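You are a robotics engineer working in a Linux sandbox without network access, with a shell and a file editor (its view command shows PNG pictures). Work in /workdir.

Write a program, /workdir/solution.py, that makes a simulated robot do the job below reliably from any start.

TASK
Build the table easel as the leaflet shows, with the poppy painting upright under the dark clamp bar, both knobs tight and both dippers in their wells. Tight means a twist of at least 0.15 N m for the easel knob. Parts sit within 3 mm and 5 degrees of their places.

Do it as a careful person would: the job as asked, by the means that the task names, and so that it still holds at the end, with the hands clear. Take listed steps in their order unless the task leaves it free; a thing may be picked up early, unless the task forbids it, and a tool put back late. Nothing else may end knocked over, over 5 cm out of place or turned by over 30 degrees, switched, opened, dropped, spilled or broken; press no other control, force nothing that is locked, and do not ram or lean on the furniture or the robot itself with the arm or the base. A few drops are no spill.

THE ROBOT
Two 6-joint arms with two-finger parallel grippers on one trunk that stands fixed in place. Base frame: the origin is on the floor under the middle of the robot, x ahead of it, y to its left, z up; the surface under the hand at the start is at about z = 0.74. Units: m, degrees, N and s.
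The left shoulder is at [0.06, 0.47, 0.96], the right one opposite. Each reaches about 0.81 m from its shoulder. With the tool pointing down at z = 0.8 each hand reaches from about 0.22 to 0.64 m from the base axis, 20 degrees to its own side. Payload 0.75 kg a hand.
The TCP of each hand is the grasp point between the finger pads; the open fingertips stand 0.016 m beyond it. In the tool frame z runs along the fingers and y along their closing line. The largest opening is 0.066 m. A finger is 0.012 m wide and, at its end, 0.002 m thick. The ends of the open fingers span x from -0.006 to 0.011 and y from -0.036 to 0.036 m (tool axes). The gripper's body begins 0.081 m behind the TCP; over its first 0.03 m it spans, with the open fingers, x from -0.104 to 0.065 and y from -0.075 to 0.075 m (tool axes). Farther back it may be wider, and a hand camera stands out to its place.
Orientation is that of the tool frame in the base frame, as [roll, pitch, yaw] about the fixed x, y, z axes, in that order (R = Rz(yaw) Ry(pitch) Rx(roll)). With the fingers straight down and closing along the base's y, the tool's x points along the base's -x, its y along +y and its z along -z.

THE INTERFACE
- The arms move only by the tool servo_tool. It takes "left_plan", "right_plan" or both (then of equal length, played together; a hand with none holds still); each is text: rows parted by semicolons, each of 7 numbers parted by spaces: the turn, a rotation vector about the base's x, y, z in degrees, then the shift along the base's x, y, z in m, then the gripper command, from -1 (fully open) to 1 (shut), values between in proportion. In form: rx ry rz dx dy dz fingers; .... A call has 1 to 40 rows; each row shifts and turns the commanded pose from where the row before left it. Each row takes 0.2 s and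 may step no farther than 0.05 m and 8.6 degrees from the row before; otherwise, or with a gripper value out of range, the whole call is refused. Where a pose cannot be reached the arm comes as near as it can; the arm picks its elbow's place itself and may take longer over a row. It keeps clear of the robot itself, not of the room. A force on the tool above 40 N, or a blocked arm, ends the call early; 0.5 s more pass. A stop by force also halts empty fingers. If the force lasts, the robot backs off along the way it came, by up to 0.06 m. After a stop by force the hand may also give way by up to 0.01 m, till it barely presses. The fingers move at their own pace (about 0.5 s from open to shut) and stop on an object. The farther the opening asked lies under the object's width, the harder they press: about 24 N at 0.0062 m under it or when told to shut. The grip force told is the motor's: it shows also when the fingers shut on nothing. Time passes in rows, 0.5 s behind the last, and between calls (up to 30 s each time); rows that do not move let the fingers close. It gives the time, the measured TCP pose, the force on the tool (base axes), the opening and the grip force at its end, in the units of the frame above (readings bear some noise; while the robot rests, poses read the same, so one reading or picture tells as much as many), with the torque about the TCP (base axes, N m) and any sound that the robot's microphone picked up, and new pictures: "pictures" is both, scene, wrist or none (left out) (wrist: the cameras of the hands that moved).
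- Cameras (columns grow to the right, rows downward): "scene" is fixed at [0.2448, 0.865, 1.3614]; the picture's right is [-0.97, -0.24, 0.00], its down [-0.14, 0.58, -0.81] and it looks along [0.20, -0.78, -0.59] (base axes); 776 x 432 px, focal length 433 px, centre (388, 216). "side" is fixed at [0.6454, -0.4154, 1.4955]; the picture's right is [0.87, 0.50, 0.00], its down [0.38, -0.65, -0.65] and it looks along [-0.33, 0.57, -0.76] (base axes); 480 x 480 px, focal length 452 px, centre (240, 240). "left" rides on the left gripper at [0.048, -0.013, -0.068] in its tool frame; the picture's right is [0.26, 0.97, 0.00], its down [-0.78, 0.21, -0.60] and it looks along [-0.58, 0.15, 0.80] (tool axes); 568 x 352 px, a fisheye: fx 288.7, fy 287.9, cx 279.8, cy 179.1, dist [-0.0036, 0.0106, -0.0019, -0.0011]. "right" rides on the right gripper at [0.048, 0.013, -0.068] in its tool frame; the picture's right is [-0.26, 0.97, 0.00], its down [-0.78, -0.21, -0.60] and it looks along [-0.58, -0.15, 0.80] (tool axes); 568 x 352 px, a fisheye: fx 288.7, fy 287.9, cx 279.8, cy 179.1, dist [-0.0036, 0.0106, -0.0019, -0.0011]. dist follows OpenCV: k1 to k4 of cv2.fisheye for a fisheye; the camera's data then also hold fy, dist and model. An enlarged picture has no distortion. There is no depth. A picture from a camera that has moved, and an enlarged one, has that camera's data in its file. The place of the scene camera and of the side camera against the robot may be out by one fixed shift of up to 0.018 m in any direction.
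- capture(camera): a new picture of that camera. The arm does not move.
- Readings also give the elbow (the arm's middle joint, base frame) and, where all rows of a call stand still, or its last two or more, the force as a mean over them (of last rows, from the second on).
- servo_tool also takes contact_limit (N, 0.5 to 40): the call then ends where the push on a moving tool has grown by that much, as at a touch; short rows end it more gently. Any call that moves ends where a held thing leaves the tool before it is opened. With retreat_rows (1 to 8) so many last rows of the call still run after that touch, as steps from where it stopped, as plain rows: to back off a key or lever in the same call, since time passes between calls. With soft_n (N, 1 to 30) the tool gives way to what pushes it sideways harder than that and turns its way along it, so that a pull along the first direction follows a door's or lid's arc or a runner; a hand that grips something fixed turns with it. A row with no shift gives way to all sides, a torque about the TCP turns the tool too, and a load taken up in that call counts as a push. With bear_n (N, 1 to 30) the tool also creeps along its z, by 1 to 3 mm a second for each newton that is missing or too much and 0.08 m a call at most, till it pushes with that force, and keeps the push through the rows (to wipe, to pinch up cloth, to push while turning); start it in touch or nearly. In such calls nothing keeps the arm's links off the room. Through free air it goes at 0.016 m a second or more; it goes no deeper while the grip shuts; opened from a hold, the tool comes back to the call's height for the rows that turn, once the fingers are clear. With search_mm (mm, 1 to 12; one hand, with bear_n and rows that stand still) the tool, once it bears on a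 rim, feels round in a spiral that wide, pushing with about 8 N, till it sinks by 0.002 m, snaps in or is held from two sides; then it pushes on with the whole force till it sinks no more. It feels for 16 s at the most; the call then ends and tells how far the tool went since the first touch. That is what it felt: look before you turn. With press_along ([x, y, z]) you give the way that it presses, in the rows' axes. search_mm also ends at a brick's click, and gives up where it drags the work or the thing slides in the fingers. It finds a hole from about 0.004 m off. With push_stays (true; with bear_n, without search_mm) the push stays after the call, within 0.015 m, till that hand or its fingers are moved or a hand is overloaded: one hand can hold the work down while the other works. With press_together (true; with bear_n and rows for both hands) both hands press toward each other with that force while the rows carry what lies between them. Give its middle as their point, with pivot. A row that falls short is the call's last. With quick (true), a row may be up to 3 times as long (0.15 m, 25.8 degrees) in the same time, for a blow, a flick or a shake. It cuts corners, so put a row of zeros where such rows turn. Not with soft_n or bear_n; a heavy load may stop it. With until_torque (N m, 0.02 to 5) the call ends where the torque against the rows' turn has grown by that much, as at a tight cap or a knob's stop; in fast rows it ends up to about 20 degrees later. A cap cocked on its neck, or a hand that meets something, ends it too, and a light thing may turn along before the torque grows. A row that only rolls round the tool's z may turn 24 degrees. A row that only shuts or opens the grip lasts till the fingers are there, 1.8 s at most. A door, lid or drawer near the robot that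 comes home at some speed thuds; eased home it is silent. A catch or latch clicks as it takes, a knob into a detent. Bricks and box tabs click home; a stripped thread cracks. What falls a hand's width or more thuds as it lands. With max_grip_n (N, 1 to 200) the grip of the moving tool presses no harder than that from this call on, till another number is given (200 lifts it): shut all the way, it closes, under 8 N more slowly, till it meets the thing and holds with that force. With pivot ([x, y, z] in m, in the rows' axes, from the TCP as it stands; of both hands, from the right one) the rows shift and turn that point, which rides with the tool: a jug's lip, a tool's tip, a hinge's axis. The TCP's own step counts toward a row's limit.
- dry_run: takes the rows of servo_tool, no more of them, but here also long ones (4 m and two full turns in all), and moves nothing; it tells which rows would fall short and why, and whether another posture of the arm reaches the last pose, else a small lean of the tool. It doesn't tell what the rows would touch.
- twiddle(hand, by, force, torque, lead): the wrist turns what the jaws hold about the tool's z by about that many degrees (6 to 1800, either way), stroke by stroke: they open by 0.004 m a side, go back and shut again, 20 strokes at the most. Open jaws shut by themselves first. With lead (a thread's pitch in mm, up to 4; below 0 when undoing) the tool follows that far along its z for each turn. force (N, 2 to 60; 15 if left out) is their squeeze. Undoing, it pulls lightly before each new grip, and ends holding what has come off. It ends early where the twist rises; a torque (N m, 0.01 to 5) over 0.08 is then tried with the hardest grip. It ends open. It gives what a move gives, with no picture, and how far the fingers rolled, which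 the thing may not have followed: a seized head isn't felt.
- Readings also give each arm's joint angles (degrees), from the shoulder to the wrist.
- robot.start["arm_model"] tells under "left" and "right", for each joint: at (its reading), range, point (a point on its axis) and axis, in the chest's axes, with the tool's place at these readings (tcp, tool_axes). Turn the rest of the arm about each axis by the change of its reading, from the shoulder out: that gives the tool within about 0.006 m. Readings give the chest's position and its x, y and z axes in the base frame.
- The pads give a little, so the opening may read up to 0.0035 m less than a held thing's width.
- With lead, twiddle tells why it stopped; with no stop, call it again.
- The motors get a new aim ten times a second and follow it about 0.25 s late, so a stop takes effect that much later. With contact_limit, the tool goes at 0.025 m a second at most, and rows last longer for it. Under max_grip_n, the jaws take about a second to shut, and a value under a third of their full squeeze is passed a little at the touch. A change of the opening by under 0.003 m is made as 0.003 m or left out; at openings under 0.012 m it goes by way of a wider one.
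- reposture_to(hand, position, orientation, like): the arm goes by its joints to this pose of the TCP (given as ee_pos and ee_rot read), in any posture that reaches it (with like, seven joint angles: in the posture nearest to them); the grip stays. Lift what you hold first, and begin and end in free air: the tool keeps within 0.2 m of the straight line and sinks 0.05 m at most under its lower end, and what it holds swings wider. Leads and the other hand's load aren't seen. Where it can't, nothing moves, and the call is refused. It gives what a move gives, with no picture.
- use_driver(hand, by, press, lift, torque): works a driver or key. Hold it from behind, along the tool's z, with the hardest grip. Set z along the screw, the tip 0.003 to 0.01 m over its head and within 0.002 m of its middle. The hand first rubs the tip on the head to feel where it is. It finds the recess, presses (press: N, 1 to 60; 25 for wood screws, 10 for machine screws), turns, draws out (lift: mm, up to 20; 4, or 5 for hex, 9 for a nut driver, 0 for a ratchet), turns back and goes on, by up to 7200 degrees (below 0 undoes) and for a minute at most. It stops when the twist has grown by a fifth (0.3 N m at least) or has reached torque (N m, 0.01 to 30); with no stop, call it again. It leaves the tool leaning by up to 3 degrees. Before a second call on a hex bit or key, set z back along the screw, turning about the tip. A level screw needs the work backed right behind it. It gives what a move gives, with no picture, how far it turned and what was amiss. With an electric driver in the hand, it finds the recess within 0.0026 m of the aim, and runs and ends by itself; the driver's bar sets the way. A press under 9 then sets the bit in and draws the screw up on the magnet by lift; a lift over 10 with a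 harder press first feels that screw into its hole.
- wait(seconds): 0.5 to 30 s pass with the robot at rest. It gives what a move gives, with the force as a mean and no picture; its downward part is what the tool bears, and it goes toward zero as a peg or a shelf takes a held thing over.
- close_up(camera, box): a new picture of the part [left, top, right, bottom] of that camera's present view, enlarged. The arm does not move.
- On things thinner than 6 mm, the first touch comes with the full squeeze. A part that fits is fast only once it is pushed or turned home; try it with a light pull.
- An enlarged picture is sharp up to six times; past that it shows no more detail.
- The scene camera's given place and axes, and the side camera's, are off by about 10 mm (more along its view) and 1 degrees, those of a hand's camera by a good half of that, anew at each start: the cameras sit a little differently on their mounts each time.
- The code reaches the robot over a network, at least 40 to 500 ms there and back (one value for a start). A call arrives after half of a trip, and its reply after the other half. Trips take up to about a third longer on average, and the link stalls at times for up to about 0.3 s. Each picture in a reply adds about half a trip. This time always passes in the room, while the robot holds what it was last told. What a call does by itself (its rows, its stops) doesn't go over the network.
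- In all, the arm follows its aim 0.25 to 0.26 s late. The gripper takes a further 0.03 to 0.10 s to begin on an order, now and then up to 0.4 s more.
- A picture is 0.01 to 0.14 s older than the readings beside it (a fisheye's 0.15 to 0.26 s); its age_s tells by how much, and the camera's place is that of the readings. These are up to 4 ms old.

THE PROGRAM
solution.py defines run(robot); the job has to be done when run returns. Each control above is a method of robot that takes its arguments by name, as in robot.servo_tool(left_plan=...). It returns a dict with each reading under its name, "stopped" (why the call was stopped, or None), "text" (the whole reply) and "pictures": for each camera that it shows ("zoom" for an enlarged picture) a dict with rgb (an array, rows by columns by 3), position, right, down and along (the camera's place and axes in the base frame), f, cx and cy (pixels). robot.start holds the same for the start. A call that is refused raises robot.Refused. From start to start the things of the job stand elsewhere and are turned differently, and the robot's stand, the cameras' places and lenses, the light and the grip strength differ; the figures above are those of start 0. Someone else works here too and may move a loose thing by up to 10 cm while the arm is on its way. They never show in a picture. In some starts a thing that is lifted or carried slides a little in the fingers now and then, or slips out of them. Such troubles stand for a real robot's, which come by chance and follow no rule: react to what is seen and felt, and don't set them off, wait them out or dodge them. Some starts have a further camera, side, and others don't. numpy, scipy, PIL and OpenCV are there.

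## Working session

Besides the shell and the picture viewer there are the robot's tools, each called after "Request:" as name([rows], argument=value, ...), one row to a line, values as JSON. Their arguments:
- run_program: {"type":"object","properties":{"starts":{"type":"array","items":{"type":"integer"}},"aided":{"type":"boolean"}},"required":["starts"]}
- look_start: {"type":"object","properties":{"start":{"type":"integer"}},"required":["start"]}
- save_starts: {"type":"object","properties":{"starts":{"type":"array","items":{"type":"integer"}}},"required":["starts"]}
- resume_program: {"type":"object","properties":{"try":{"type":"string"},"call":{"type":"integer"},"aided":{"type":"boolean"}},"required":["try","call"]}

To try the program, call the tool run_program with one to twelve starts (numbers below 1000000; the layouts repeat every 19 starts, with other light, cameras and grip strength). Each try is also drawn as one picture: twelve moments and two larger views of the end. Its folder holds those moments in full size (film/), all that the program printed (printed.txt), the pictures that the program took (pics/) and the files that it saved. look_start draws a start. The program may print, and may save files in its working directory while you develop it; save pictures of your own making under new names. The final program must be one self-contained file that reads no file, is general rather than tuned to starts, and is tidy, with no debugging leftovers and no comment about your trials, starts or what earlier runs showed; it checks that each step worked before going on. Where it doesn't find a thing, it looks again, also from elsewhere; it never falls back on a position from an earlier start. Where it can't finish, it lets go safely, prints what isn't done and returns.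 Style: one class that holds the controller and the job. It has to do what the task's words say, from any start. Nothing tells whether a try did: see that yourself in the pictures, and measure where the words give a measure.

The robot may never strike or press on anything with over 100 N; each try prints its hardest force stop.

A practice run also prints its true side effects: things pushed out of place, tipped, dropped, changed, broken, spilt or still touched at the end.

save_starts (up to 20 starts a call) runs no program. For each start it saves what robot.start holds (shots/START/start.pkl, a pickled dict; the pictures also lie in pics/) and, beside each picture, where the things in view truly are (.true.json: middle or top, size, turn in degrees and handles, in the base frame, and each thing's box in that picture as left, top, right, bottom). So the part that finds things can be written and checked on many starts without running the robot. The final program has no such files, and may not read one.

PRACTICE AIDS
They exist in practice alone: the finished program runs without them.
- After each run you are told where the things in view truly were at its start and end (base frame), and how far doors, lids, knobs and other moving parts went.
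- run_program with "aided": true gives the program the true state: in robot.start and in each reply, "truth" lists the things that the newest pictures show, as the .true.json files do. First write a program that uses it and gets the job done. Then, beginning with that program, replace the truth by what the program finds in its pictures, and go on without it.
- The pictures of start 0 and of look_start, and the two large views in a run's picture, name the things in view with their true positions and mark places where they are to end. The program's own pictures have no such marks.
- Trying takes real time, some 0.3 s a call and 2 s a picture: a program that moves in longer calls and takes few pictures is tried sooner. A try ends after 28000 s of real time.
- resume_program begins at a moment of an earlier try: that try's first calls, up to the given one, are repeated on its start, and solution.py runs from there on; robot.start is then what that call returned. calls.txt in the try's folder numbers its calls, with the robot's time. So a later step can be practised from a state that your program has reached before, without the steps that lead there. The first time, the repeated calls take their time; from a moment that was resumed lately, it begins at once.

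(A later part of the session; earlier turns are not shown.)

```bash
cd /workdir; cat src/50_belief.py src/55_looking.py src/60_motion.py
```

```text
    # ------------------------------------------------------------ belief

    def add(self, name, parent, T, doubt, kind=None):
        """Enters a frame, or enters it anew, with an error that is independent of all others."""
        if name in self.frames:
            slot, kind = self.frames[name].slot, kind or self.frames[name].kind
        else:
            slot = slice(len(self.covariance), len(self.covariance) + 6)
            self.covariance = np.pad(self.covariance, (0, 6))
        self.frames[name] = Record(parent=parent, T=T, slot=slot, kind=kind)
        self.covariance[slot] = self.covariance[:, slot] = 0
        self.covariance[slot, slot] = doubt

    def lineage(self, name):
        return [name] + self.lineage(self.frames[name].parent) if name else []

    def place(self, name):
        frame = self.frames[name]
        return self.place(frame.parent) @ frame.T if frame.parent else frame.T

    def relative(self, name, origin):
        return inverse(self.place(origin)) @ self.place(name)

    def joints(self, hand):
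        return self.arms[hand].read + self.arms[hand].offsets

    def sensitivity(self, name, origin):
        """How the errors of all frames move one frame, in its own axes, against another."""
        J = np.zeros((6, len(self.covariance)))
        ours, theirs = set(self.lineage(name)), set(self.lineage(origin))
        for link in ours ^ theirs:
            frame = self.frames[link]
            if link.endswith('flange'):
                hand = link.split()[0]
                moves = adjoint(self.place(frame.parent)) @ joint_twists(hand, self.joints(hand))
            else:
                moves = adjoint(self.place(link))
            J[:, frame.slot] = moves if link in ours else -moves
        return adjoint(inverse(self.place(name))) @ J

    def doubt(self, name, origin):
        J = self.sensitivity(name, origin)
        return J @ self.covariance @ J.T

    def loosen(self, name, doubt):
        slot = self.frames[name].slot
        self.covariance[slot, slot] += doubt

    def attach(self, name, parent, doubt):
        """From now on the frame moves with another parent."""
        frame, J = self.frames[name], self.sensitivity(name, parent)
        frame.T, frame.parent = self.relative(name, parent), parent
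        self.covariance[frame.slot] = J @ self.covariance
        self.covariance[:, frame.slot] = self.covariance @ J.T
        self.loosen(name, doubt)

    def relabel(self, name, twin):
        """Turns the frame of a thing into that of one of its twins."""
        frame, A = self.frames[name], adjoint(inverse(twin))
        frame.T = frame.T @ twin
        self.covariance[frame.slot] = A @ self.covariance[frame.slot]
        self.covariance[:, frame.slot] = self.covariance[:, frame.slot] @ A.T

    def remember(self):
        return (self.covariance.copy(), {name: frame.T for name, frame in self.frames.items()},
                {hand: arm.offsets for hand, arm in self.arms.items()})

    def restore(self, memory, correction=None):
        """Goes back to a remembered belief, with or without a correction of its errors."""
        self.covariance, poses, offsets = memory[0].copy(), *memory[1:]
        correction = np.zeros(len(self.covariance)) if correction is None else correction
        for name, frame in self.frames.items():
            frame.T = poses[name] @ twist(correction[frame.slot])
        for hand, arm in self.arms.items():
            flange = self.frames[hand + ' flange']
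            arm.offsets = offsets[hand] + correction[flange.slot]
            flange.T = links(hand, self.joints(hand))[3]

    def note(self, reply):
        """Takes over the readings of a reply. What was known of a hand's drift fades as it moves."""
        self.reply = reply
        for hand, arm in self.arms.items():
            before, arm.read = arm.read, read_joints(reply, hand)
            arm.opening = reply[hand + '_gripper_width'] * 1000
            self.frames[hand + ' flange'].T = links(hand, self.joints(hand))[3]
            self.frames[hand + ' finger+'].T = shift(y=arm.opening / 2)
            self.frames[hand + ' finger-'].T = shift(y=-arm.opening / 2)
            drift, kept = self.frames[hand + ' drift'], np.exp(-np.abs(arm.read - before).max() / 40)
            drift.T = twist(untwist(drift.T) * kept)
            self.covariance[drift.slot] *= kept
            self.covariance[:, drift.slot] *= kept
            self.loosen(hand + ' drift', DRIFT * (1 - kept ** 2))
        return reply

    def solids(self, name):
        return carried(self.place(name), MODELS[self.frames[name].kind].solids)

    def arm_solids(self, hand, q):
        upper, fore = (self.place(hand + ' shoulder') @ T for T in links(hand, q)[:2])
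        return np.concatenate([carried(upper, MODELS['upper arm'].solids), carried(fore, MODELS['forearm'].solids)], -3)

    def all_solids(self, but=()):
        things = [self.solids(name) for name, frame in self.frames.items() if frame.kind and name not in {*but, *self.lost}]
        return np.concatenate(things + [self.arm_solids(hand, self.joints(hand)) for hand in HANDS if hand not in but])

    # ------------------------------------------------------------ seeing

    def view(self, camera, picture):
        if camera not in self.tints:
            self.tints[camera] = table_tint(self.lenses[camera])
        return Record(camera=camera, picture=picture, tones=colours(picture) - self.tints[camera])

    def outline_in(self, view, name, nudge=np.zeros(6)):
        body, back = MODELS[self.frames[name].kind], inverse(self.place(name) @ twist(nudge))
        blockers = np.concatenate([body.solids, carried(back, self.all_solids(but=[name]))])
        return outline(body, view.picture, back @ self.place(view.camera + ' camera'), blockers)

    def align(self, view, name, need=FITS):
        """Corrects the belief so that the thing's edges lie on those of the view, if enough of them can.
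        Gives the share of its edge points that fit, or None if too few are in view."""
        memory, J = self.remember(), self.sensitivity(name, view.camera + ' camera')
        root = np.linalg.cholesky(J @ self.covariance @ J.T + VIEW_NOISE)
        whiten = np.linalg.inv(root).T
        gain, guess, reach, share = self.covariance @ J.T @ whiten, np.zeros(6), None, None
        for stage in range(5):
            line = self.outline_in(view, name, VIEW_NOISE @ whiten @ guess)
            if len(line.uv) < 12:
                share = share and 0.
                break
            slopes, tries = line.slopes @ root, guess[None]
            if reach is None:
                reach = max(2.5 * np.percentile(np.linalg.norm(slopes, axis=1) / line.scale, 80), 2.5)
                tries = np.r_[tries, self.random.normal(size=(int(min(4 * reach, 60)), 6))]
                need += .15 * ramp(reach, 6, 20)
            found = edges_across(view.tones, line, int(np.clip(reach * np.median(line.scale), 4, 120)))
            widths = np.geomspace(reach / (3 if stage else 5), max(reach / 10, .25), 9)
            guess, rest, fits = pull_onto_edges(slopes, line.scale, *found, guess, tries, widths)
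            self.restore(memory, gain @ guess)
            share = fits.mean()
            if reach < 2:
                break
            reach = np.clip(reach / 3.5, 1.2, 25 / 2 ** stage)
        if share and share >= need and guess @ guess < 36:
            self.covariance -= gain @ (np.eye(6) - rest) @ gain.T
            return share
        self.restore(memory)
        return share and min(share, need - .01)


    def follow_up(self, view, name, doubt, carrier=None):
        """Aligns a thing. Unless it fits well, it is also sought as if it, or its carrier, had moved by about the doubt."""
        before = self.remember()
        near, after = self.align(view, name) or 0, self.remember()
        if near < .85:
            self.restore(before)
            self.loosen(carrier or name, doubt)
            if (self.align(view, name) or 0) >= max(near + .1, .7):
                return True
            self.restore(after)
        return near >= FITS

    def edge_points(self, name, near=None, radius=np.inf):
        """Points just off the thing's edges, in the world."""
        samples = MODELS[self.frames[name].kind].samples
        points = apply(self.place(name), samples[:, :3] + .5 * (samples[:, 6:9] + samples[:, 9:12]))
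        return points if near is None else points[np.linalg.norm(points - near, axis=1) < radius]

    def shown(self, camera, points, eye=None, solids=None):
        eye = self.place(camera + ' camera') if eye is None else eye
        solids = self.all_solids() if solids is None else solids
        return in_frame(self.lenses[camera], apply(inverse(eye), points)) & ~hidden(points, eye[:3, 3], solids)

    def snap(self, camera, points=None, border=15):
        """A picture, enlarged round the points if they fill only a part of it. None if they are not in view."""
        lens, box = self.lenses[camera], None
        if points is not None:
            seen = apply(inverse(self.place(camera + ' camera')), points[self.shown(camera, points)])
            if len(seen) < 8:
                return None
            uv, size = pixels(lens, seen), np.array(lens['rgb'].shape[1::-1])
            half = np.maximum(np.ptp(uv, axis=0) / 2 + border * lens['f'] / np.linalg.norm(seen, axis=1).mean(), 30)
            middle = (uv.min(0) + uv.max(0)) / 2
            if (half / size).max() < .3:
                box = [int(side) for side in (*np.maximum(middle - half, 0), *np.minimum(middle + half, size))]
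        self.note(self.robot.wait(seconds=.5))
        reply = self.robot.close_up(camera=camera, box=box) if box else self.robot.capture(camera=camera)
        return self.view(camera, reply['pictures']['zoom' if box else camera])

    def observe(self, camera, names, points=None):
        """Takes a picture and aligns the things in it. Gives the share of each one's edges that fit."""
        view = self.snap(camera, np.concatenate([self.edge_points(n) for n in names]) if points is None else points)
        return {name: view and self.align(view, name) for name in names}

    def find_lookout(self, hand, groups, across=None, avoid=None, distance=(200, 330), eagerness=1.):
        """A posture from which the hand's camera sees each group of points, at right angles to across if given."""
        points, count = np.concatenate(groups), 3000
        aims = turn(Z, self.random.uniform(0, 360, count)) @ turn(Y, self.random.uniform(100, 175, count))
        eyes = (shift(*(points.min(0) + points.max(0)) / 2) @ aims @ shift(z=-self.random.uniform(*distance, count))
                @ turn(Z, self.random.uniform(0, 360, count)) @ turn(X, self.random.uniform(-18, 5, count)))
        q, margin = self.postures(hand, eyes @ self.relative(hand, hand + ' camera'))
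        cost = eagerness * np.abs(q - self.joints(hand)) @ [2, 2, 2, 1, 1, .5] / 600 + self.random.uniform(0, .1, count)
        if across is not None:
            cost += (eyes[:, :3, 2] @ across) ** 2
        best = [i for i in np.argsort(cost) if margin[i] > 10][:120]
        best = np.array(best, int)[self.room(hand, q[best], avoid=avoid) > 22][:40]
        others, own = self.all_solids(but=self.own_frames(hand)), self.hand_solids(hand)
        for i in best:
            solids = np.concatenate([others, carried(eyes[i] @ self.relative(hand, hand + ' camera'), own)])
            cost[i] -= sum(np.sqrt(self.shown(hand, group[::1 + len(group) // 40], eyes[i], solids).mean())
                           for group in groups) * 3 / len(groups)
        return q[best[np.argsort(cost[best])]]

    def go_look(self, hand, groups, **wishes):
        return any(self.travel(hand, q) for q in self.find_lookout(hand, groups, **wishes)[:3])

    # ------------------------------------------------------------ planning moves

    def postures(self, hand, tools):
        """The joint angles for tool poses in the world, and the margin (about millimetres) left to the arm's limits."""
        flanges = inverse(self.place(hand + ' shoulder')) @ tools @ self.relative(hand + ' flange', hand)
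        q, slack = solve_arm(hand, flanges)
        return q, np.minimum(slack - 8, 3 * joint_room(q - self.arms[hand].offsets))

    def tool_at(self, hand, q):
        return self.place(hand + ' shoulder') @ links(hand, q)[3] @ self.relative(hand, hand + ' flange')

    def own_frames(self, hand):
        return [name for name in self.frames if hand in self.lineage(name)]

    def hand_solids(self, hand, opening=None):
        """The gripper in the tool's frame: with the given opening and empty, or as it is and with its load."""
        arm = self.arms[hand]
        half = (arm.opening if opening is None else opening) / 2
        parts = [(np.eye(4), hand + ' palm'), (shift(y=half), 'finger+'), (shift(y=-half), 'finger-')]
        if arm.load and opening is None:
            parts.append((self.frames[arm.load].T, self.frames[arm.load].kind))
        return np.concatenate([carried(T, MODELS[kind].solids) for T, kind in parts])

    def obstacles(self, but):
        return np.concatenate([self.all_solids(but), self.keep_out])

    def room(self, hand, q, avoid=None):
        """The clearance of the arm and its load in each posture."""
        moving = np.concatenate([carried(self.tool_at(hand, q), self.hand_solids(hand)), self.arm_solids(hand, q)[:, 1:]], 1)
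        fixed = self.obstacles(self.own_frames(hand))
        return clearance(moving, fixed if avoid is None else np.concatenate([fixed, avoid]))

    def swept(self, hand, tools):
        """The room that the arm and its load take in these tool poses."""
        parts = carried(tools, self.hand_solids(hand)), self.arm_solids(hand, self.postures(hand, tools)[0])
        return np.concatenate(parts, 1).reshape(-1, 8, 3)

    def between(self, hand, start, goal, spacing):
        """Postures from one to the other, so close that no point of the hand moves much more than the spacing."""
        corners = apply(self.tool_at(hand, np.linspace(start, goal, 8)), 130 * np.r_[np.eye(3), -np.eye(3)])
        length = np.linalg.norm(np.diff(corners, axis=0), axis=2).sum(0).max()
        return np.linspace(start, goal, int(max(length / spacing, np.abs(goal - start).max() * 2 / spacing)) + 2)

    def route(self, hand, goal, margin=20.):
        """Waypoints to the goal that keep clear of everything and hold a load as level as at the ends."""
        ends = np.array([self.joints(hand), goal])
        end_room, end_places = self.room(hand, ends), self.tool_at(hand, ends)[:, :3, 3]
        load = self.arms[hand].load
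        up = self.frames[load].T[:3, 2] if load else np.zeros(3)
        lowest = np.cos(np.arccos(np.clip(self.tool_at(hand, ends)[:, 2, :3] @ up, -1, 1)).max() + 25 * DEG)

        def allowed(q):
            tools = self.tool_at(hand, q)
            away = np.linalg.norm(tools[:, None, :3, 3] - end_places, axis=2)
            need = np.minimum(margin, (end_room - 2 + .12 * away).min(1))
            return (self.room(hand, q) >= need) & (tools[:, 2, :3] @ up >= lowest)

        def passable(start, end):
            q = self.between(hand, start, end, 14)
            return allowed(q[::4]).all() and allowed(q).all()

        if passable(*ends):
            return list(ends)
        share = np.clip(self.random.uniform(-.3, 1.3, (400, 1)), 0, 1)
        stray = self.random.normal([0, -.6, -.2, 0, 0, 0], 1, (400, 6)) * self.random.uniform(.3, 1.5, (400, 1))
        vias = ends[0] + share * (ends[1] - ends[0]) + stray * [14, 18, 14, 25, 18, 25]
        vias = vias[(joint_room(vias - self.arms[hand].offsets) > 0) & (vias[:, 2] > 36)]
        vias = vias[allowed(vias)]
        detour = np.linalg.norm((vias[:, None] - ends) * [2, 2, 2, 1, 1, .7], axis=2).sum(1)
        trees = [[ends[0]]], [[ends[1]]]
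        for via in vias[np.argsort(detour)][:90]:
            reached = [next((path + [via] for path in tree[:1] + sorted(tree[1:], key=lambda p: np.abs(p[-1] - via).sum())[:2]
                             if passable(path[-1], via)), None) for tree in trees]
            if all(reached):
                return reached[0] + reached[1][-2::-1]
            for tree, path in zip(trees, reached):
                tree += [path] if path else []
        return None

    # ------------------------------------------------------------ moving

    def send(self, hand, aims, touching=False, **options):
        """Plays joint aims as rows. In free air, whatever lag friction does not explain is taken as the aim's own
        error and so made good by the next move. Tells whether all rows ran."""
        arm, complete = self.arms[hand], True
        for start in range(0, len(aims), 40):
            tools = links(hand, np.array([arm.aim, *aims[start:start + 40]]))[3]
            rows = [np.r_[step_between(a, b) / [1, 1, 1, 1000, 1000, 1000], 1 - 2 * arm.asked / FULL_OPENING]
                    for a, b in zip(tools, tools[1:])]
            plan = '; '.join(' '.join(f'{value:.6f}' for value in row) for row in rows)
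            reply = self.note(self.robot.servo_tool(**{hand + '_plan': plan}, **options))
            arm.aim = aims[start:start + 40][-1]
            complete = not reply['stopped'] and 'as far as the arm can' not in reply['text']
            if not complete:
                arm.aim = arm.read + np.mean(dead_band(hand, arm.read), 0)
            self.check_hold(hand)
            if not complete:
                break
        if not touching:
            arm.aim = arm.read + np.clip(arm.aim - arm.read, *dead_band(hand, arm.read))
        return complete

    def follow(self, hand, path, touching=False, **options):
        """Goes through the postures, one a row, with the aim of each joint ahead by its friction."""
        arm, aims = self.arms[hand], []
        path = np.asarray(path) - arm.offsets
        lead = np.clip(arm.aim - arm.read, *dead_band(hand, arm.read))
        ahead = path[np.minimum(np.arange(len(path) - 1) + 3, len(path) - 1)]
        for here, there, change in zip(path, path[1:], ahead - path[:-1]):
            low, high = dead_band(hand, here)
            before, lead = lead, np.where(change > .05, high, np.where(change < -.05, low, lead))
            if not aims and np.abs(lead - before).max() > .4:
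                aims.append(here + lead)
            aims.append(there + lead)
        while True:
            chain = np.array([arm.aim, *aims])
            tools = links(hand, chain)[3]
            steps = np.array([step_between(a, b) for a, b in zip(tools, tools[1:])])
            long = np.flatnonzero((np.linalg.norm(steps[:, :3], axis=1) > 8.4) | (np.linalg.norm(steps[:, 3:], axis=1) > 48))
            if not len(long):
                return self.send(hand, aims, touching, **options)
            aims = list(np.insert(aims, long, (chain[long] + chain[long + 1]) / 2, 0))

    def travel(self, hand, goal):
        """Goes to a posture by a clear route, easing in and out of each leg."""
        for _ in range(3):
            waypoints = self.route(hand, goal) or self.route(hand, goal, 10.)
            if waypoints is None:
                return False
            path = [waypoints[0]]
            for start, end in zip(waypoints, waypoints[1:]):
                fine, k = self.between(hand, start, end, 2), 0
                while k < len(fine) - 1:
                    k = min(k + int(min(14 if self.arms[hand].load else 18, 3 + min(k, len(fine) - k) / 2)), len(fine) - 1)
                    path.append(fine[k])
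            if self.follow(hand, path + [goal]):
                return True
        return False

    def move_to(self, hand, tool):
        require(self.travel(hand, self.postures(hand, tool)[0]), f'the {hand} arm found no clear way')

    def glide(self, hand, goal, pace=8., touching=False, **options):
        """Moves the tool along a straight line, by so many millimetres a row."""
        start = self.place(hand)
        step = step_between(start, goal)
        rows = int(max(np.linalg.norm(step[3:]), 3 * np.linalg.norm(step[:3])) / pace) + 1
        path, margin = self.postures(hand, np.array([blend(start, goal, share) for share in np.linspace(0, 1, rows + 1)]))
        if margin[1:].min() < min(margin[0], -5) - 1 or np.abs(np.diff(path, axis=0)).max() > 45:
            return False
        return self.follow(hand, path, touching, **options)

    def settle(self, hand, name, goal, tolerance, tries=6):
        """Brings the tool, or a thing that it holds, to within a tolerance for each turn and shift of the goal."""
        for _ in range(tries):
            if np.all(np.abs(untwist(inverse(goal) @ self.place(name))) <= tolerance):
                return True
            self.glide(hand, goal @ self.relative(hand, name), 5)
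        return np.all(np.abs(untwist(inverse(goal) @ self.place(name))) <= 2 * np.asarray(tolerance))

    def set_fingers(self, hand, opening, force=200):
        arm = self.arms[hand]
        arm.asked = min(opening, FULL_OPENING)
        self.send(hand, [arm.aim] * 2, touching=True, max_grip_n=force)

    def park(self, hand):
        return np.abs(self.joints(hand) - PARKED).max() < 5 or self.travel(hand, PARKED)
```

```bash
cd /workdir; cat src/65_planning.py src/70_handling.py
```

```text
    # ------------------------------------------------------------ planning grips

    def named(self, kind, parents):
        return [name for name, frame in self.frames.items() if frame.kind == kind and frame.parent in parents]

    def scenery(self, but=()):
        """Everything but the arms, their loads and the named things."""
        return self.obstacles([*but, *(name for hand in HANDS for name in self.own_frames(hand))])

    def reach_for(self, hand, tools):
        """How easily the arm makes each run of tool poses (first axis): at most 1, and 0 if it can't."""
        q, margin = self.postures(hand, tools)
        return np.sqrt(np.clip(np.minimum(margin.min(0), 70 - np.abs(np.diff(q, axis=0)).max((0, -1))) / 40, 0, 1))

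    def room_for(self, hand, tools, openings, fixed, wanted=True):
        """How freely the open gripper passes through each run of tool poses: at most 1, and 0 if it can't."""
        room, openings = np.zeros(tools.shape[1:-2]), np.minimum(openings, FULL_OPENING)
        for opening in np.unique(openings):
            chosen = np.broadcast_to(wanted & (openings == opening), room.shape).copy()
            room[chosen] = 1
            for run in tools:
                if chosen.any():
                    gaps = clearance(carried(run[chosen], self.hand_solids(hand, opening)), fixed, 7.)
                    room[chosen] = np.clip((gaps - 1.5) / 5.5, 0, room[chosen])
                    chosen &= room > 0
        return room

    @staticmethod
    def runs(tools, *lifts):
        """The poses that the tool passes as it comes to each of these, and as it moves on by each lift."""
        return np.array([tools @ shift(z=-BACK_OFF), tools @ shift(z=-BACK_OFF / 2), tools, *(shift(*lift) @ tools for lift in lifts)])

    def seat_runs(self, kind, seat, grips):
        part = PARTS[kind]
        return self.runs(seat @ part.twins[:, None] @ grips, *np.outer([.25, .6, 1], (part.entry + HOVER) * seat[:3, 2]))

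    @staticmethod
    def merit(reach, room):
        return np.where((reach > 0) & (room > 0), reach + room / 2, -np.inf)

    def rate(self, hand, tools, openings, fixed):
        reach = self.reach_for(hand, tools)
        return self.merit(reach, self.room_for(hand, tools, openings, fixed, reach > 0))

    def rate_taking(self, hand, name, gone=()):
        """The merit of each skew, twin and grip for taking a thing from where it lies."""
        part, fixed = PARTS[self.frames[name].kind], self.scenery(gone)
        tools = self.place(name) @ part.twins[:, None] @ part.poses
        return np.array([self.rate(hand, self.runs(tools @ skewed(skew), LIFT * Z), part.widths + OPEN_GAP, fixed) - abs(skew) / 40
                         for skew in part.skews])

    def rate_seating(self, hand, name, seat, grips, widths):
        """The merit of each twin and grip for bringing a thing down into a seat, given in the world."""
        return self.rate(hand, self.seat_runs(self.frames[name].kind, seat, grips), widths + RELEASE_GAP, self.scenery([name]))

    def rate_grips(self, hand, name, seat):
        part = PARTS[self.frames[name].kind]
        return np.sort(self.rate_seating(hand, name, seat, part.poses, part.widths), 0)[-part.sweep] - part.costs

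    def rate_sites(self, sites):
        """The merit of building the rest with the base at each of these poses."""
        built = np.concatenate([MODELS['base'].solids, bulk(-400, 400, -400, 400, -20, 0).solids])
        total, gone = np.zeros(len(sites)), []
        for kind, seats in SEATS.items():
            part, names, merits = PARTS[kind], self.named(kind, ['table']), []
            takes = [{hand: self.rate_taking(hand, name, gone).max((0, 1)) for hand in HANDS} for name in names]
            bodies = carried(seats, MODELS[kind].solids)
            for k, seat in enumerate(seats):
                tools, puts = self.seat_runs(kind, seat, part.poses), {}
                for hand in HANDS:
                    room = self.room_for(hand, tools, part.widths + RELEASE_GAP, np.concatenate([built, *np.delete(bodies, k, 0)]))
                    reach = np.zeros((len(sites),) + room.shape)
                    reach[:, room > 0] = [self.reach_for(hand, site @ tools[[0, 2, -1]][:, room > 0]) for site in sites]
                    puts[hand] = np.sort(self.merit(reach, room), 1)[:, -part.sweep] - part.costs
                merits.append([np.max([np.maximum(np.minimum(puts[hand], take[hand] + .3), puts[hand] - HANDOVER_COST * (
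                    1 if len(part.twins) < 6 and take[OTHER[hand]].max() > -np.inf else 2.5)).max(1) for hand in HANDS], 0) for take in takes])
            merits = np.maximum(merits, -10)
            total += np.maximum(np.trace(merits), np.trace(merits[::-1]))
            built, gone = np.concatenate([built, *bodies]), gone + names
        return total

    def plan_handover(self, giver, name, grip, width, wanted):
        """Where the giver should hold out a thing and how the other hand should take it, best first.
        Wanted is the merit of each grip for what the taker has to do next."""
        taker, part, body = OTHER[giver], PARTS[self.frames[name].kind], MODELS[self.frames[name].kind].solids
        tools = self.runs(part.twins[:, None] @ part.poses)
        giving = np.concatenate([body, *carried(self.runs(grip), self.hand_solids(giver, min(width + RELEASE_GAP, FULL_OPENING)))])
        room = self.room_for(taker, tools, part.widths + OPEN_GAP, giving, wanted > -np.inf)
        twins, grips = np.nonzero(room > .6)
        count, fixed = 1500, self.scenery([name])
        tilts = self.random.uniform(0, 45, count) * self.random.integers(0, 2, count)
        places = (shift(*self.random.uniform([230, -260, 850], [540, 260, 1150], (count, 3)).T) @ turn(Z, self.random.uniform(0, 360, count))
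                  @ turn(X, tilts) @ turn(Z, self.random.uniform(0, 360, count)) @ shift(*-body.mean((0, 1))))
        usable = np.flatnonzero(self.reach_for(giver, self.runs(places @ grip)) > .6)
        usable = usable[clearance(np.concatenate([carried(places[usable], giving), self.arm_solids(
            giver, self.postures(giver, places[usable] @ grip)[0])[:, 1:]], 1), fixed) > 25]
        if not len(usable) or not len(grips):
            return
        reach = self.reach_for(taker, places[usable, None] @ tools[::2, None, twins, grips])
        merit = np.where(reach > .6, reach / 2 + wanted[grips] - tilts[usable, None] / 90, -np.inf)
        for _ in range(40):
            m, g = np.unravel_index(np.argmax(merit), merit.shape)
            if merit[m, g] == -np.inf:
                return
            place, run = places[usable[m]], places[usable[m]] @ tools[:, twins[g], grips[g]]
            arms = self.arm_solids(taker, self.postures(taker, run)[0])[:, 1:], self.arm_solids(giver, self.postures(giver, place @ grip)[0])
            hands = carried(run, self.hand_solids(taker, FULL_OPENING)), carried(place, giving)
            if min(clearance(hands[0], np.r_[fixed, arms[1]]).min(), clearance(arms[0], np.r_[fixed, arms[1], hands[1]]).min()) > 20:
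                yield Record(place=place, twin=twins[g], grip=grips[g], merit=merit[m, g])
                merit[:, g] = -np.inf
            merit[m] = -np.inf

    def plan_passing(self, giver, name, grip, width, puts):
        """The next handover on the way to a grip that can seat the thing: to the other hand, or there and back."""
        taker, part = OTHER[giver], PARTS[self.frames[name].kind]
        plan = next(self.plan_handover(giver, name, grip, width, puts[taker]), None)
        if plan is None and puts[giver].max() > -np.inf:
            outward = np.linalg.norm(apply(part.poses, -100 * Z)[:, 0] - apply(grip, -100 * Z), axis=1) / 150 - part.costs
            for there in islice(self.plan_handover(giver, name, grip, width, outward), 6):
                back = next(self.plan_handover(taker, name, part.poses[there.grip], part.widths[there.grip], puts[giver]), None)
                if back:
                    there.merit = back.merit - HANDOVER_COST
                    return there
        return plan

    def plan_fetch(self, names, seat):
        """Which of the things to take for a seat, with which hand and how."""
        part, options = PARTS[self.frames[names[0]].kind], []
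        puts = {hand: self.rate_grips(hand, names[0], seat) for hand in HANDS}
        for name, hand in product(names, HANDS):
            takes = self.rate_taking(hand, name) + self.random.uniform(0, .1, len(part.costs))
            for g in np.flatnonzero(takes.max((0, 1)) > -np.inf):
                skew, twin = np.unravel_index(np.argmax(takes[..., g]), takes.shape[:2])
                options.append(Record(name=name, hand=hand, skew=part.skews[skew], twin=twin, grip=g, ease=takes[skew, twin, g],
                                      merit=takes[skew, twin, g] + puts[hand][g]))
        best = max(options, key=lambda option: option.merit, default=None)
        if best is None or best.merit > 3 - 2 * HANDOVER_COST:
            return best
        tried = []
        while options and len(tried) < 8:
            tips = [apply(part.poses[option.grip], -100 * Z) for option in tried]
            option = max(options, key=lambda o: o.ease - part.costs[o.grip] / 2 + min(
                [200] + [np.linalg.norm(apply(part.poses[o.grip], -100 * Z) - tip) for tip in tips]) / 200)
            options.remove(option)
            tried.append(option)
            passing = self.plan_passing(option.hand, option.name, part.poses[option.grip], part.widths[option.grip], puts)
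            if passing:
                option.merit = max(option.merit, option.ease - part.costs[option.grip] / 2 + passing.merit - .5 - HANDOVER_COST)
        best = max(tried + [best], key=lambda option: option.merit)
        return best if best.merit > -np.inf else None

    # ------------------------------------------------------------ handling

    def play_in_hand(self, name, turning, shifting):
        """A doubt about the fingertips of the hand that holds a thing, as a doubt of the thing."""
        A = adjoint(inverse(self.frames[name].T))
        return A @ spread(turning, shifting, (3, 0, 8)) @ A.T

    def check_hold(self, hand):
        arm = self.arms[hand]
        if arm.load and arm.opening < max(arm.width - 8, 1):
            name, arm.load = arm.load, None
            self.attach(name, 'table', np.zeros((6, 6)))
            self.lost.add(name)
            require(False, f'the {name} slipped out of the fingers')

    def check_load(self, hand, slack=1.):
        """Looks how the load sits in the fingers now."""
        name = self.arms[hand].load
        self.loosen(name, self.play_in_hand(name, np.multiply([.7, 4, .7], slack), np.multiply([4, .2, 4], slack)))
        view = self.snap(hand)
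        self.check_hold(hand)
        return self.follow_up(view, name, self.play_in_hand(name, [4, 20, 4], [10, 1, 10]))

    def close_on(self, hand, name, grip, width):
        """Shuts the fingers. They centre and square the thing; along the pads it stays where it was."""
        arm = self.arms[hand]
        off = untwist(self.relative(name, hand) @ grip) * [0, 1, 0, 1, 0, 1]
        self.set_fingers(hand, 0)
        if not max(width - 5, 1) < arm.opening < width + 5:
            self.set_fingers(hand, width + OPEN_GAP)
            self.back_off(hand)
            self.lost.update([name] if self.frames[name].parent == 'table' else [])
            require(False, f'the fingers missed the {name}')
        arm.load, arm.width = name, width
        self.add(name, hand, twist(off) @ inverse(grip), np.zeros((6, 6)))
        self.loosen(name, self.play_in_hand(name, [1.5, 2, 1.5], [1.5, .5, 1.5]))

    def release(self, hand):
        arm = self.arms[hand]
        arm.load = None
        self.set_fingers(hand, arm.width + RELEASE_GAP + 1)

    def back_off(self, hand):
        self.glide(hand, self.place(hand) @ shift(z=-BACK_OFF), 6)

    def grasp(self, hand, name, twin, grip, skew=0):
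        """Goes to a thing, makes sure that it still is where it was seen, and shuts the fingers on it."""
        part = PARTS[self.frames[name].kind]
        self.relabel(name, part.twins[twin])
        tool, planned = part.poses[grip] @ skewed(skew), self.place(name)
        self.set_fingers(hand, part.widths[grip] + OPEN_GAP)
        self.move_to(hand, planned @ tool @ shift(z=-BACK_OFF))
        for back, tolerance in ((20, [1, 1, 1, 2, 1.5, 4]), (0, [.8, .8, .8, 1.5, 1, 1.5])):
            self.loosen(name, spread([.2, .2, .5], [1, 1, .3]))
            if not self.follow_up(self.snap(hand), name, spread([3, 3, 5], [8, 8, 3])):
                self.lost.update([name] if self.frames[name].parent == 'table' else [])
                self.glide(hand, planned @ tool @ shift(z=-BACK_OFF))
                require(False, f'the {name} is not where it was seen')
            require(back == 0 or np.linalg.norm(((self.place(name) - planned) @ tool)[:3, 3]) < 8, f'the {name} has moved')
            self.settle(hand, hand, self.place(name) @ tool @ shift(z=-back), tolerance)
        self.close_on(hand, name, part.poses[grip], part.widths[grip])

    def pick_up(self, plan):
        self.park(OTHER[plan.hand])
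        self.grasp(plan.hand, plan.name, plan.twin, plan.grip, plan.skew)
        self.glide(plan.hand, shift(z=LIFT) @ self.place(plan.hand), 4)
        self.check_load(plan.hand)

    def hand_over(self, giver, seat):
        taker, name, width = OTHER[giver], self.arms[giver].load, self.arms[giver].width
        puts = {hand: self.rate_grips(hand, name, seat) for hand in HANDS}
        plan = self.plan_passing(giver, name, self.relative(giver, name), width, puts)
        require(plan, f'no grip can bring the {name} to its place')
        self.park(taker)
        self.move_to(giver, plan.place @ self.relative(giver, name))
        self.check_load(giver)
        self.grasp(taker, name, plan.twin, plan.grip)
        self.release(giver)
        self.back_off(giver)
        self.park(giver)
        self.check_load(taker)

    def set_down(self, hand, place):
        """Stands the load on the table."""
        name = self.arms[hand].load
        self.move_to(hand, shift(z=LIFT) @ place @ self.relative(hand, name))
        self.check_load(hand)
        self.settle(hand, name, shift(z=12) @ place, [1, 1, 1, 2, 2, 3])
        self.glide(hand, shift(z=-4) @ place @ self.relative(hand, name), 3, touching=True)
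        self.add(name, 'table', inverse(self.place('table')) @ place, spread([.1, .1, 2], [3, 3, .2]))
        self.release(hand)
        self.back_off(hand)
        if not self.follow_up(self.snap(hand), name, spread([0, 0, 5], [10, 10, 0])):
            self.lost.add(name)
```

```bash
cd /workdir; cat src/80_fitting.py src/90_job.py
```

```text
    # ------------------------------------------------------------ fitting a part

    def easel(self):
        return [name for name, frame in self.frames.items() if frame.kind and 'base' in self.lineage(name)]

    def nudge_easel(self):
        """Allows for what a touch may have done to the easel."""
        self.loosen('base', NUDGED)
        self.loosen('mast', MAST_PLAY / 2)

    def inspect(self, hand, name, spot, across=None, avoid=None, reach=130):
        """Looks with a free hand at a part and at the easel round a spot. Tells whether both were made out."""
        around = {other: self.edge_points(other, spot, reach) for other in self.easel() if other != name}
        around = sorted((other for other in around if len(around[other]) > 10), key=lambda other: -len(around[other]))[:3]
        groups = [self.edge_points(name, spot, reach), *(self.edge_points(other, spot, reach) for other in around)]
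        if not self.go_look(hand, [np.concatenate(groups[1:]), groups[0]], across=across, avoid=avoid):
            return False
        view = self.snap(hand, np.concatenate(groups))
        for held in HANDS:
            self.check_hold(held)
        return bool(view and self.sight_easel(view, around) and (self.align(view, name) or 0) >= FITS)

    def sight_easel(self, view, names):
        """Aligns parts of the easel; if none fits, the easel is sought farther off."""
        names = sorted(names, key=lambda name: -len(self.outline_in(view, name).uv))
        found = self.follow_up(view, names[0], spread([0, 0, 4], [10, 10, 0]), 'base')
        return any([found] + [(self.align(view, name) or 0) >= FITS for name in names[1:]])

    def crosswise(self, hand):
        return unit(self.place(hand + ' camera')[:3, 2] * [1, 1, 0])

    def error_at(self, name, seat):
        """How far a part is from a seat, in the seat's axes."""
        return untwist(inverse(self.place(HOSTS[self.frames[name].kind]) @ seat) @ self.place(name))

    def choose_twin(self, hand, name, seat):
        """The turn about its axis in which the held part is best brought to a seat, or None. A part that is to be
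        screwed on starts at the beginning of the longest stroke, which is given too."""
        part, grip = PARTS[self.frames[name].kind], self.relative(hand, name)
        merit = self.rate_seating(hand, name, seat, grip[None], np.array([self.arms[hand].width]))[:, 0]
        if part.sweep == 1:
            return Record(turn=part.twins[np.argmax(merit)]) if merit.max() > -np.inf else None
        q = self.postures(hand, seat @ part.twins @ grip)[0]
        linked = (merit > -np.inf) & (np.roll(merit, 1) > -np.inf) & (np.abs(q - np.roll(q, 1, 0)).max(1) < 45)
        lengths = [np.argmin(np.r_[np.roll(linked, -k - 1)[::-1], False]) for k in range(len(linked))]
        spare = max(max(lengths) - 14, 0)
        return Record(turn=part.twins[np.argmax(lengths) - spare // 2], stroke=15. * (max(lengths) - spare)) if max(lengths) > 1 else None

    def line_up(self, hand, name, seat):
        """Brings the load over its seat and measures, from several sides, how the two lie to each other."""
        kind, watcher = self.frames[name].kind, OTHER[hand]
        entry, host = PARTS[kind].entry, HOSTS[kind]
        for _ in range(2):
            hover = self.place(host) @ seat @ shift(z=entry + HOVER) @ self.relative(hand, name)
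            if np.linalg.norm(step_between(self.place(hand), hover)) > 12:
                self.move_to(hand, hover)
            self.check_load(hand)
        tools = self.place(host) @ seat @ shift(z=np.linspace(entry + HOVER, 0, 4)) @ self.relative(hand, name)
        avoid = self.swept(hand, np.r_[tools, tools[-1:] @ shift(z=-BACK_OFF)])
        spot, seen = apply(self.place(host) @ seat, entry * Z), 0
        for look in range(6):
            seen += self.inspect(watcher, name, spot, self.crosswise(watcher) if look else None, avoid)
            if seen >= 2 and np.diag(self.doubt(name, host))[3:5].max() < 1.2 ** 2:
                break
        require(seen, f'the {name} and its place could not be seen together')

    def lower(self, hand, name, seat):
        """Lowers the load along its seat's axis and presses it home. If it catches, it is raised again."""
        kind = self.frames[name].kind
        entry, rest = PARTS[kind].entry, THREAD_PITCH * THREAD_TURN / 360 if kind == 'knob' else 0

        def at(height):
            return self.place(HOSTS[kind]) @ seat @ shift(z=height)

        self.settle(hand, name, at(entry + 8), [1.5, 1.5, 1.5, 2, 2, 4])
        self.check_load(hand, .3)
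        require(self.settle(hand, name, at(entry + 6), [.8, .8, .5, .8, .8, 3]), f'the {name} could not be lined up')
        heights = [height for height in entry - np.r_[3, 10, 19, 28, 38, 60:300:35] if height > rest + 3] + [rest - 1]
        for k, height in enumerate(heights):
            self.glide(hand, at(height) @ self.relative(hand, name), 3, touching=True)
            if k in (1, 4) or height == heights[-1]:
                self.check_load(hand, .5)
            error = self.error_at(name, seat @ shift(z=height))
            if error[5] > 8 or np.abs(error[:2]).max() > 5:
                break
        else:
            for press in (3, 6, 9):
                self.glide(hand, at(rest - press) @ self.relative(hand, name), 2, touching=True)
                if self.error_at(name, seat)[5] < rest + 1.5 and press > 3:
                    break
            if self.error_at(name, seat)[5] < rest + 3.5:
                return
        self.glide(hand, at(entry + HOVER) @ self.relative(hand, name), 4)
        self.nudge_easel()
        require(False, f'the {name} caught on its way down')

    def seat_part(self, name, seat, rise=0.):
        """Enters a part as one of the easel, free only in the ways that its seat leaves it."""
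        kind = self.frames[name].kind
        self.add(name, 'base' if kind == 'dipper' else 'mast', seat @ shift(z=rise),
                 spread([.7, .5, .5], [3 if kind == 'painting' else .4, .5, 2]))

    def check_seated(self, hand, name, seat):
        """Measures how far a part that was let go is from its seat."""
        spot, seen = self.solids(name).mean((0, 1)), 0
        for look in range(4):
            seen += self.inspect(hand, name, spot, self.crosswise(hand) if look else None, reach=170)
            if seen and np.all(np.abs(untwist(inverse(seat) @ self.frames[name].T)[3:]) + np.sqrt(
                    np.diag(self.doubt(name, self.frames[name].parent)))[3:] < 2.5):
                return True
        return bool(seen) and np.abs(untwist(inverse(seat) @ self.frames[name].T)[3:]).max() < 2.8

    def insert(self, hand, name, seat, start):
        seat = seat @ start.turn
        self.park(OTHER[hand])
        self.line_up(hand, name, seat)
        self.lower(hand, name, seat)
        if self.frames[name].kind == 'knob':
            self.screw_down(hand, name, seat, start.stroke)
        else:
            self.glide(hand, self.place(hand), touching=True)
            self.seat_part(name, seat)
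            self.release(hand)
        self.back_off(hand)
        self.nudge_easel()
        self.park(hand)
        return self.check_seated(OTHER[hand], name, seat)

    # ------------------------------------------------------------ the knobs

    def swing(self, hand, seat, grip, start, end, press=0.):
        """Turns the tool about the stud, from one angle to another."""
        angles = np.linspace(start, end, int(abs(end - start) / 7) + 2)
        tools = self.place('mast') @ seat @ shift(z=-press) @ turn(Z, angles) @ grip
        return self.follow(hand, self.postures(hand, tools)[0], touching=press > 0)

    def twist_felt(self, hand, seat):
        axis, tool, torque = (self.place('mast') @ seat)[:3, 2], self.place(hand)[:3, 2], self.reply[hand + '_ft_torque']
        return np.dot(torque, axis), np.dot(torque, tool) / np.dot(axis, tool)

    def regrip_knob(self, hand, name, seat, grip, angle):
        """Opens the fingers, turns them back to the start of the stroke and shuts them on the knob."""
        self.release(hand)
        self.swing(hand, self.frames[name].T, grip, angle, 0)
        self.loosen('base', NUDGED / 4)
        require(self.follow_up(self.snap(hand), name, spread([0, 0, 3], [6, 6, 0]), 'base'), f'the {name} is not on its stud')
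        self.settle(hand, hand, self.place(name) @ grip, [1.5, 1.5, 3, 1, 1, 1.2], 4)
        self.set_fingers(hand, 0)
        require(self.arms[hand].opening > self.arms[hand].width - 3, f'the {name} is not on its stud')

    def screw_down(self, hand, name, seat, stroke):
        part, held = PARTS['knob'], self.relative(hand, name)
        grip = part.poses[np.argmax(part.poses[:, :3, 2] @ held[:3, 2])]
        turned, hard = 0., 0
        self.arms[hand].load = None
        while turned < 2 * THREAD_TURN and hard < 3:
            rise = max(THREAD_TURN - turned, 0) / 360 * THREAD_PITCH
            self.seat_part(name, seat, rise)
            if turned:
                self.regrip_knob(hand, name, seat, grip, angle)
            angle, felt, tool = 0., [], grip if turned else held
            while angle > -stroke and sum(f[1] > .14 for f in felt) < 4:
                step = min(max(THREAD_TURN - 150 - turned, 8), stroke + angle)
                self.swing(hand, seat @ shift(z=rise), tool, angle, angle - step, 1 if turned else 3)
                angle, turned = angle - step, turned + step
                felt.append(self.twist_felt(hand, seat))
            print('   stroke', turned, np.round(np.array(felt).T, 2).tolist(), self.arms[hand].opening)
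            hard += sum(f[1] > .14 for f in felt) >= 4
        self.release(hand)

    # ------------------------------------------------------------ the steps

    def sites(self):
        """Free poses for the base between the boards, as near to the robot as the table allows."""
        boards = np.array([self.place(name) for name in ('left board', 'right board')])
        front = np.concatenate([self.solids(name) for name in ('left board', 'right board')])[..., 0].min()
        ahead, aside, yaw = grid([-25, 15, 60], np.arange(-45, 46, 15), np.arange(0, 360, 15))
        sites = shift(0, boards[:, 1, 3].mean() + aside, self.place('table')[2, 3]) @ turn(Z, yaw)
        sites = shift(front + ahead - carried(sites, MODELS['base'].solids)[..., 0].min((1, 2))) @ sites
        raised = carried(sites @ shift(z=3), MODELS['base'].solids)
        return sites[clearance(raised, self.all_solids(['base', *(name for hand in HANDS for name in self.own_frames(hand))])) > 9]

    def place_base(self):
        """Stands the base where the arms can work on it best."""
        part, sites = PARTS['base'], self.sites()
        merits = self.rate_sites(np.r_[self.place('base')[None], sites])
        present, merits = merits[0], merits[1:]
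        takes = {hand: self.rate_taking(hand, 'base')[0, 0] - part.costs for hand in HANDS}
        best = Record(merit=present + 1.2, hand=None)
        for k in np.argsort(-merits)[:60]:
            for hand in HANDS:
                ease = takes[hand] + self.rate(hand, self.runs(sites[k] @ part.poses, LIFT * Z), part.widths + RELEASE_GAP, self.scenery(['base']))
                if merits[k] + ease.max() / 3 > best.merit:
                    best = Record(merit=merits[k] + ease.max() / 3, name='base', hand=hand, twin=0, grip=np.argmax(ease), skew=0, site=k)
        if best.hand:
            self.pick_up(best)
            self.set_down(best.hand, sites[best.site])
        return not best.hand or merits[best.site] > merits.max() - 1

    def fit(self, kind, index):
        """Fetches a part, unless a hand has it already, and puts it into one of its seats."""
        seat = SEATS[kind][index]
        if not self.named(kind, HANDS):
            plan = self.plan_fetch(self.named(kind, ['table']), self.place('base') @ seat)
            require(plan, f'no grip can bring the {kind} to its place')
            self.pick_up(plan)
        name = self.named(kind, HANDS)[0]
        for _ in range(4):
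            hand = self.frames[name].parent
            start = self.choose_twin(hand, name, self.place('base') @ seat)
            if start:
                return self.insert(hand, name, seat, start)
            self.hand_over(hand, self.place('base') @ seat)
        return False

    def persist(self, step, *arguments):
        for _ in range(4):
            try:
                self.find_lost()
                if step(*arguments):
                    return True
                print('not done:', step.__name__, *arguments)
            except RuntimeError as setback:
                print('setback:', setback)
        return False

    def steps(self):
        yield 'base', self.place_base, ()
        for kind, seats in SEATS.items():
            places = (self.place('base') @ seats)[:, :3, 3]
            for index in np.argsort(-np.linalg.norm(places - SHOULDER['right' if kind == 'dipper' else 'left'][:3, 3], axis=1)):
                yield kind, self.fit, (kind, index)
```

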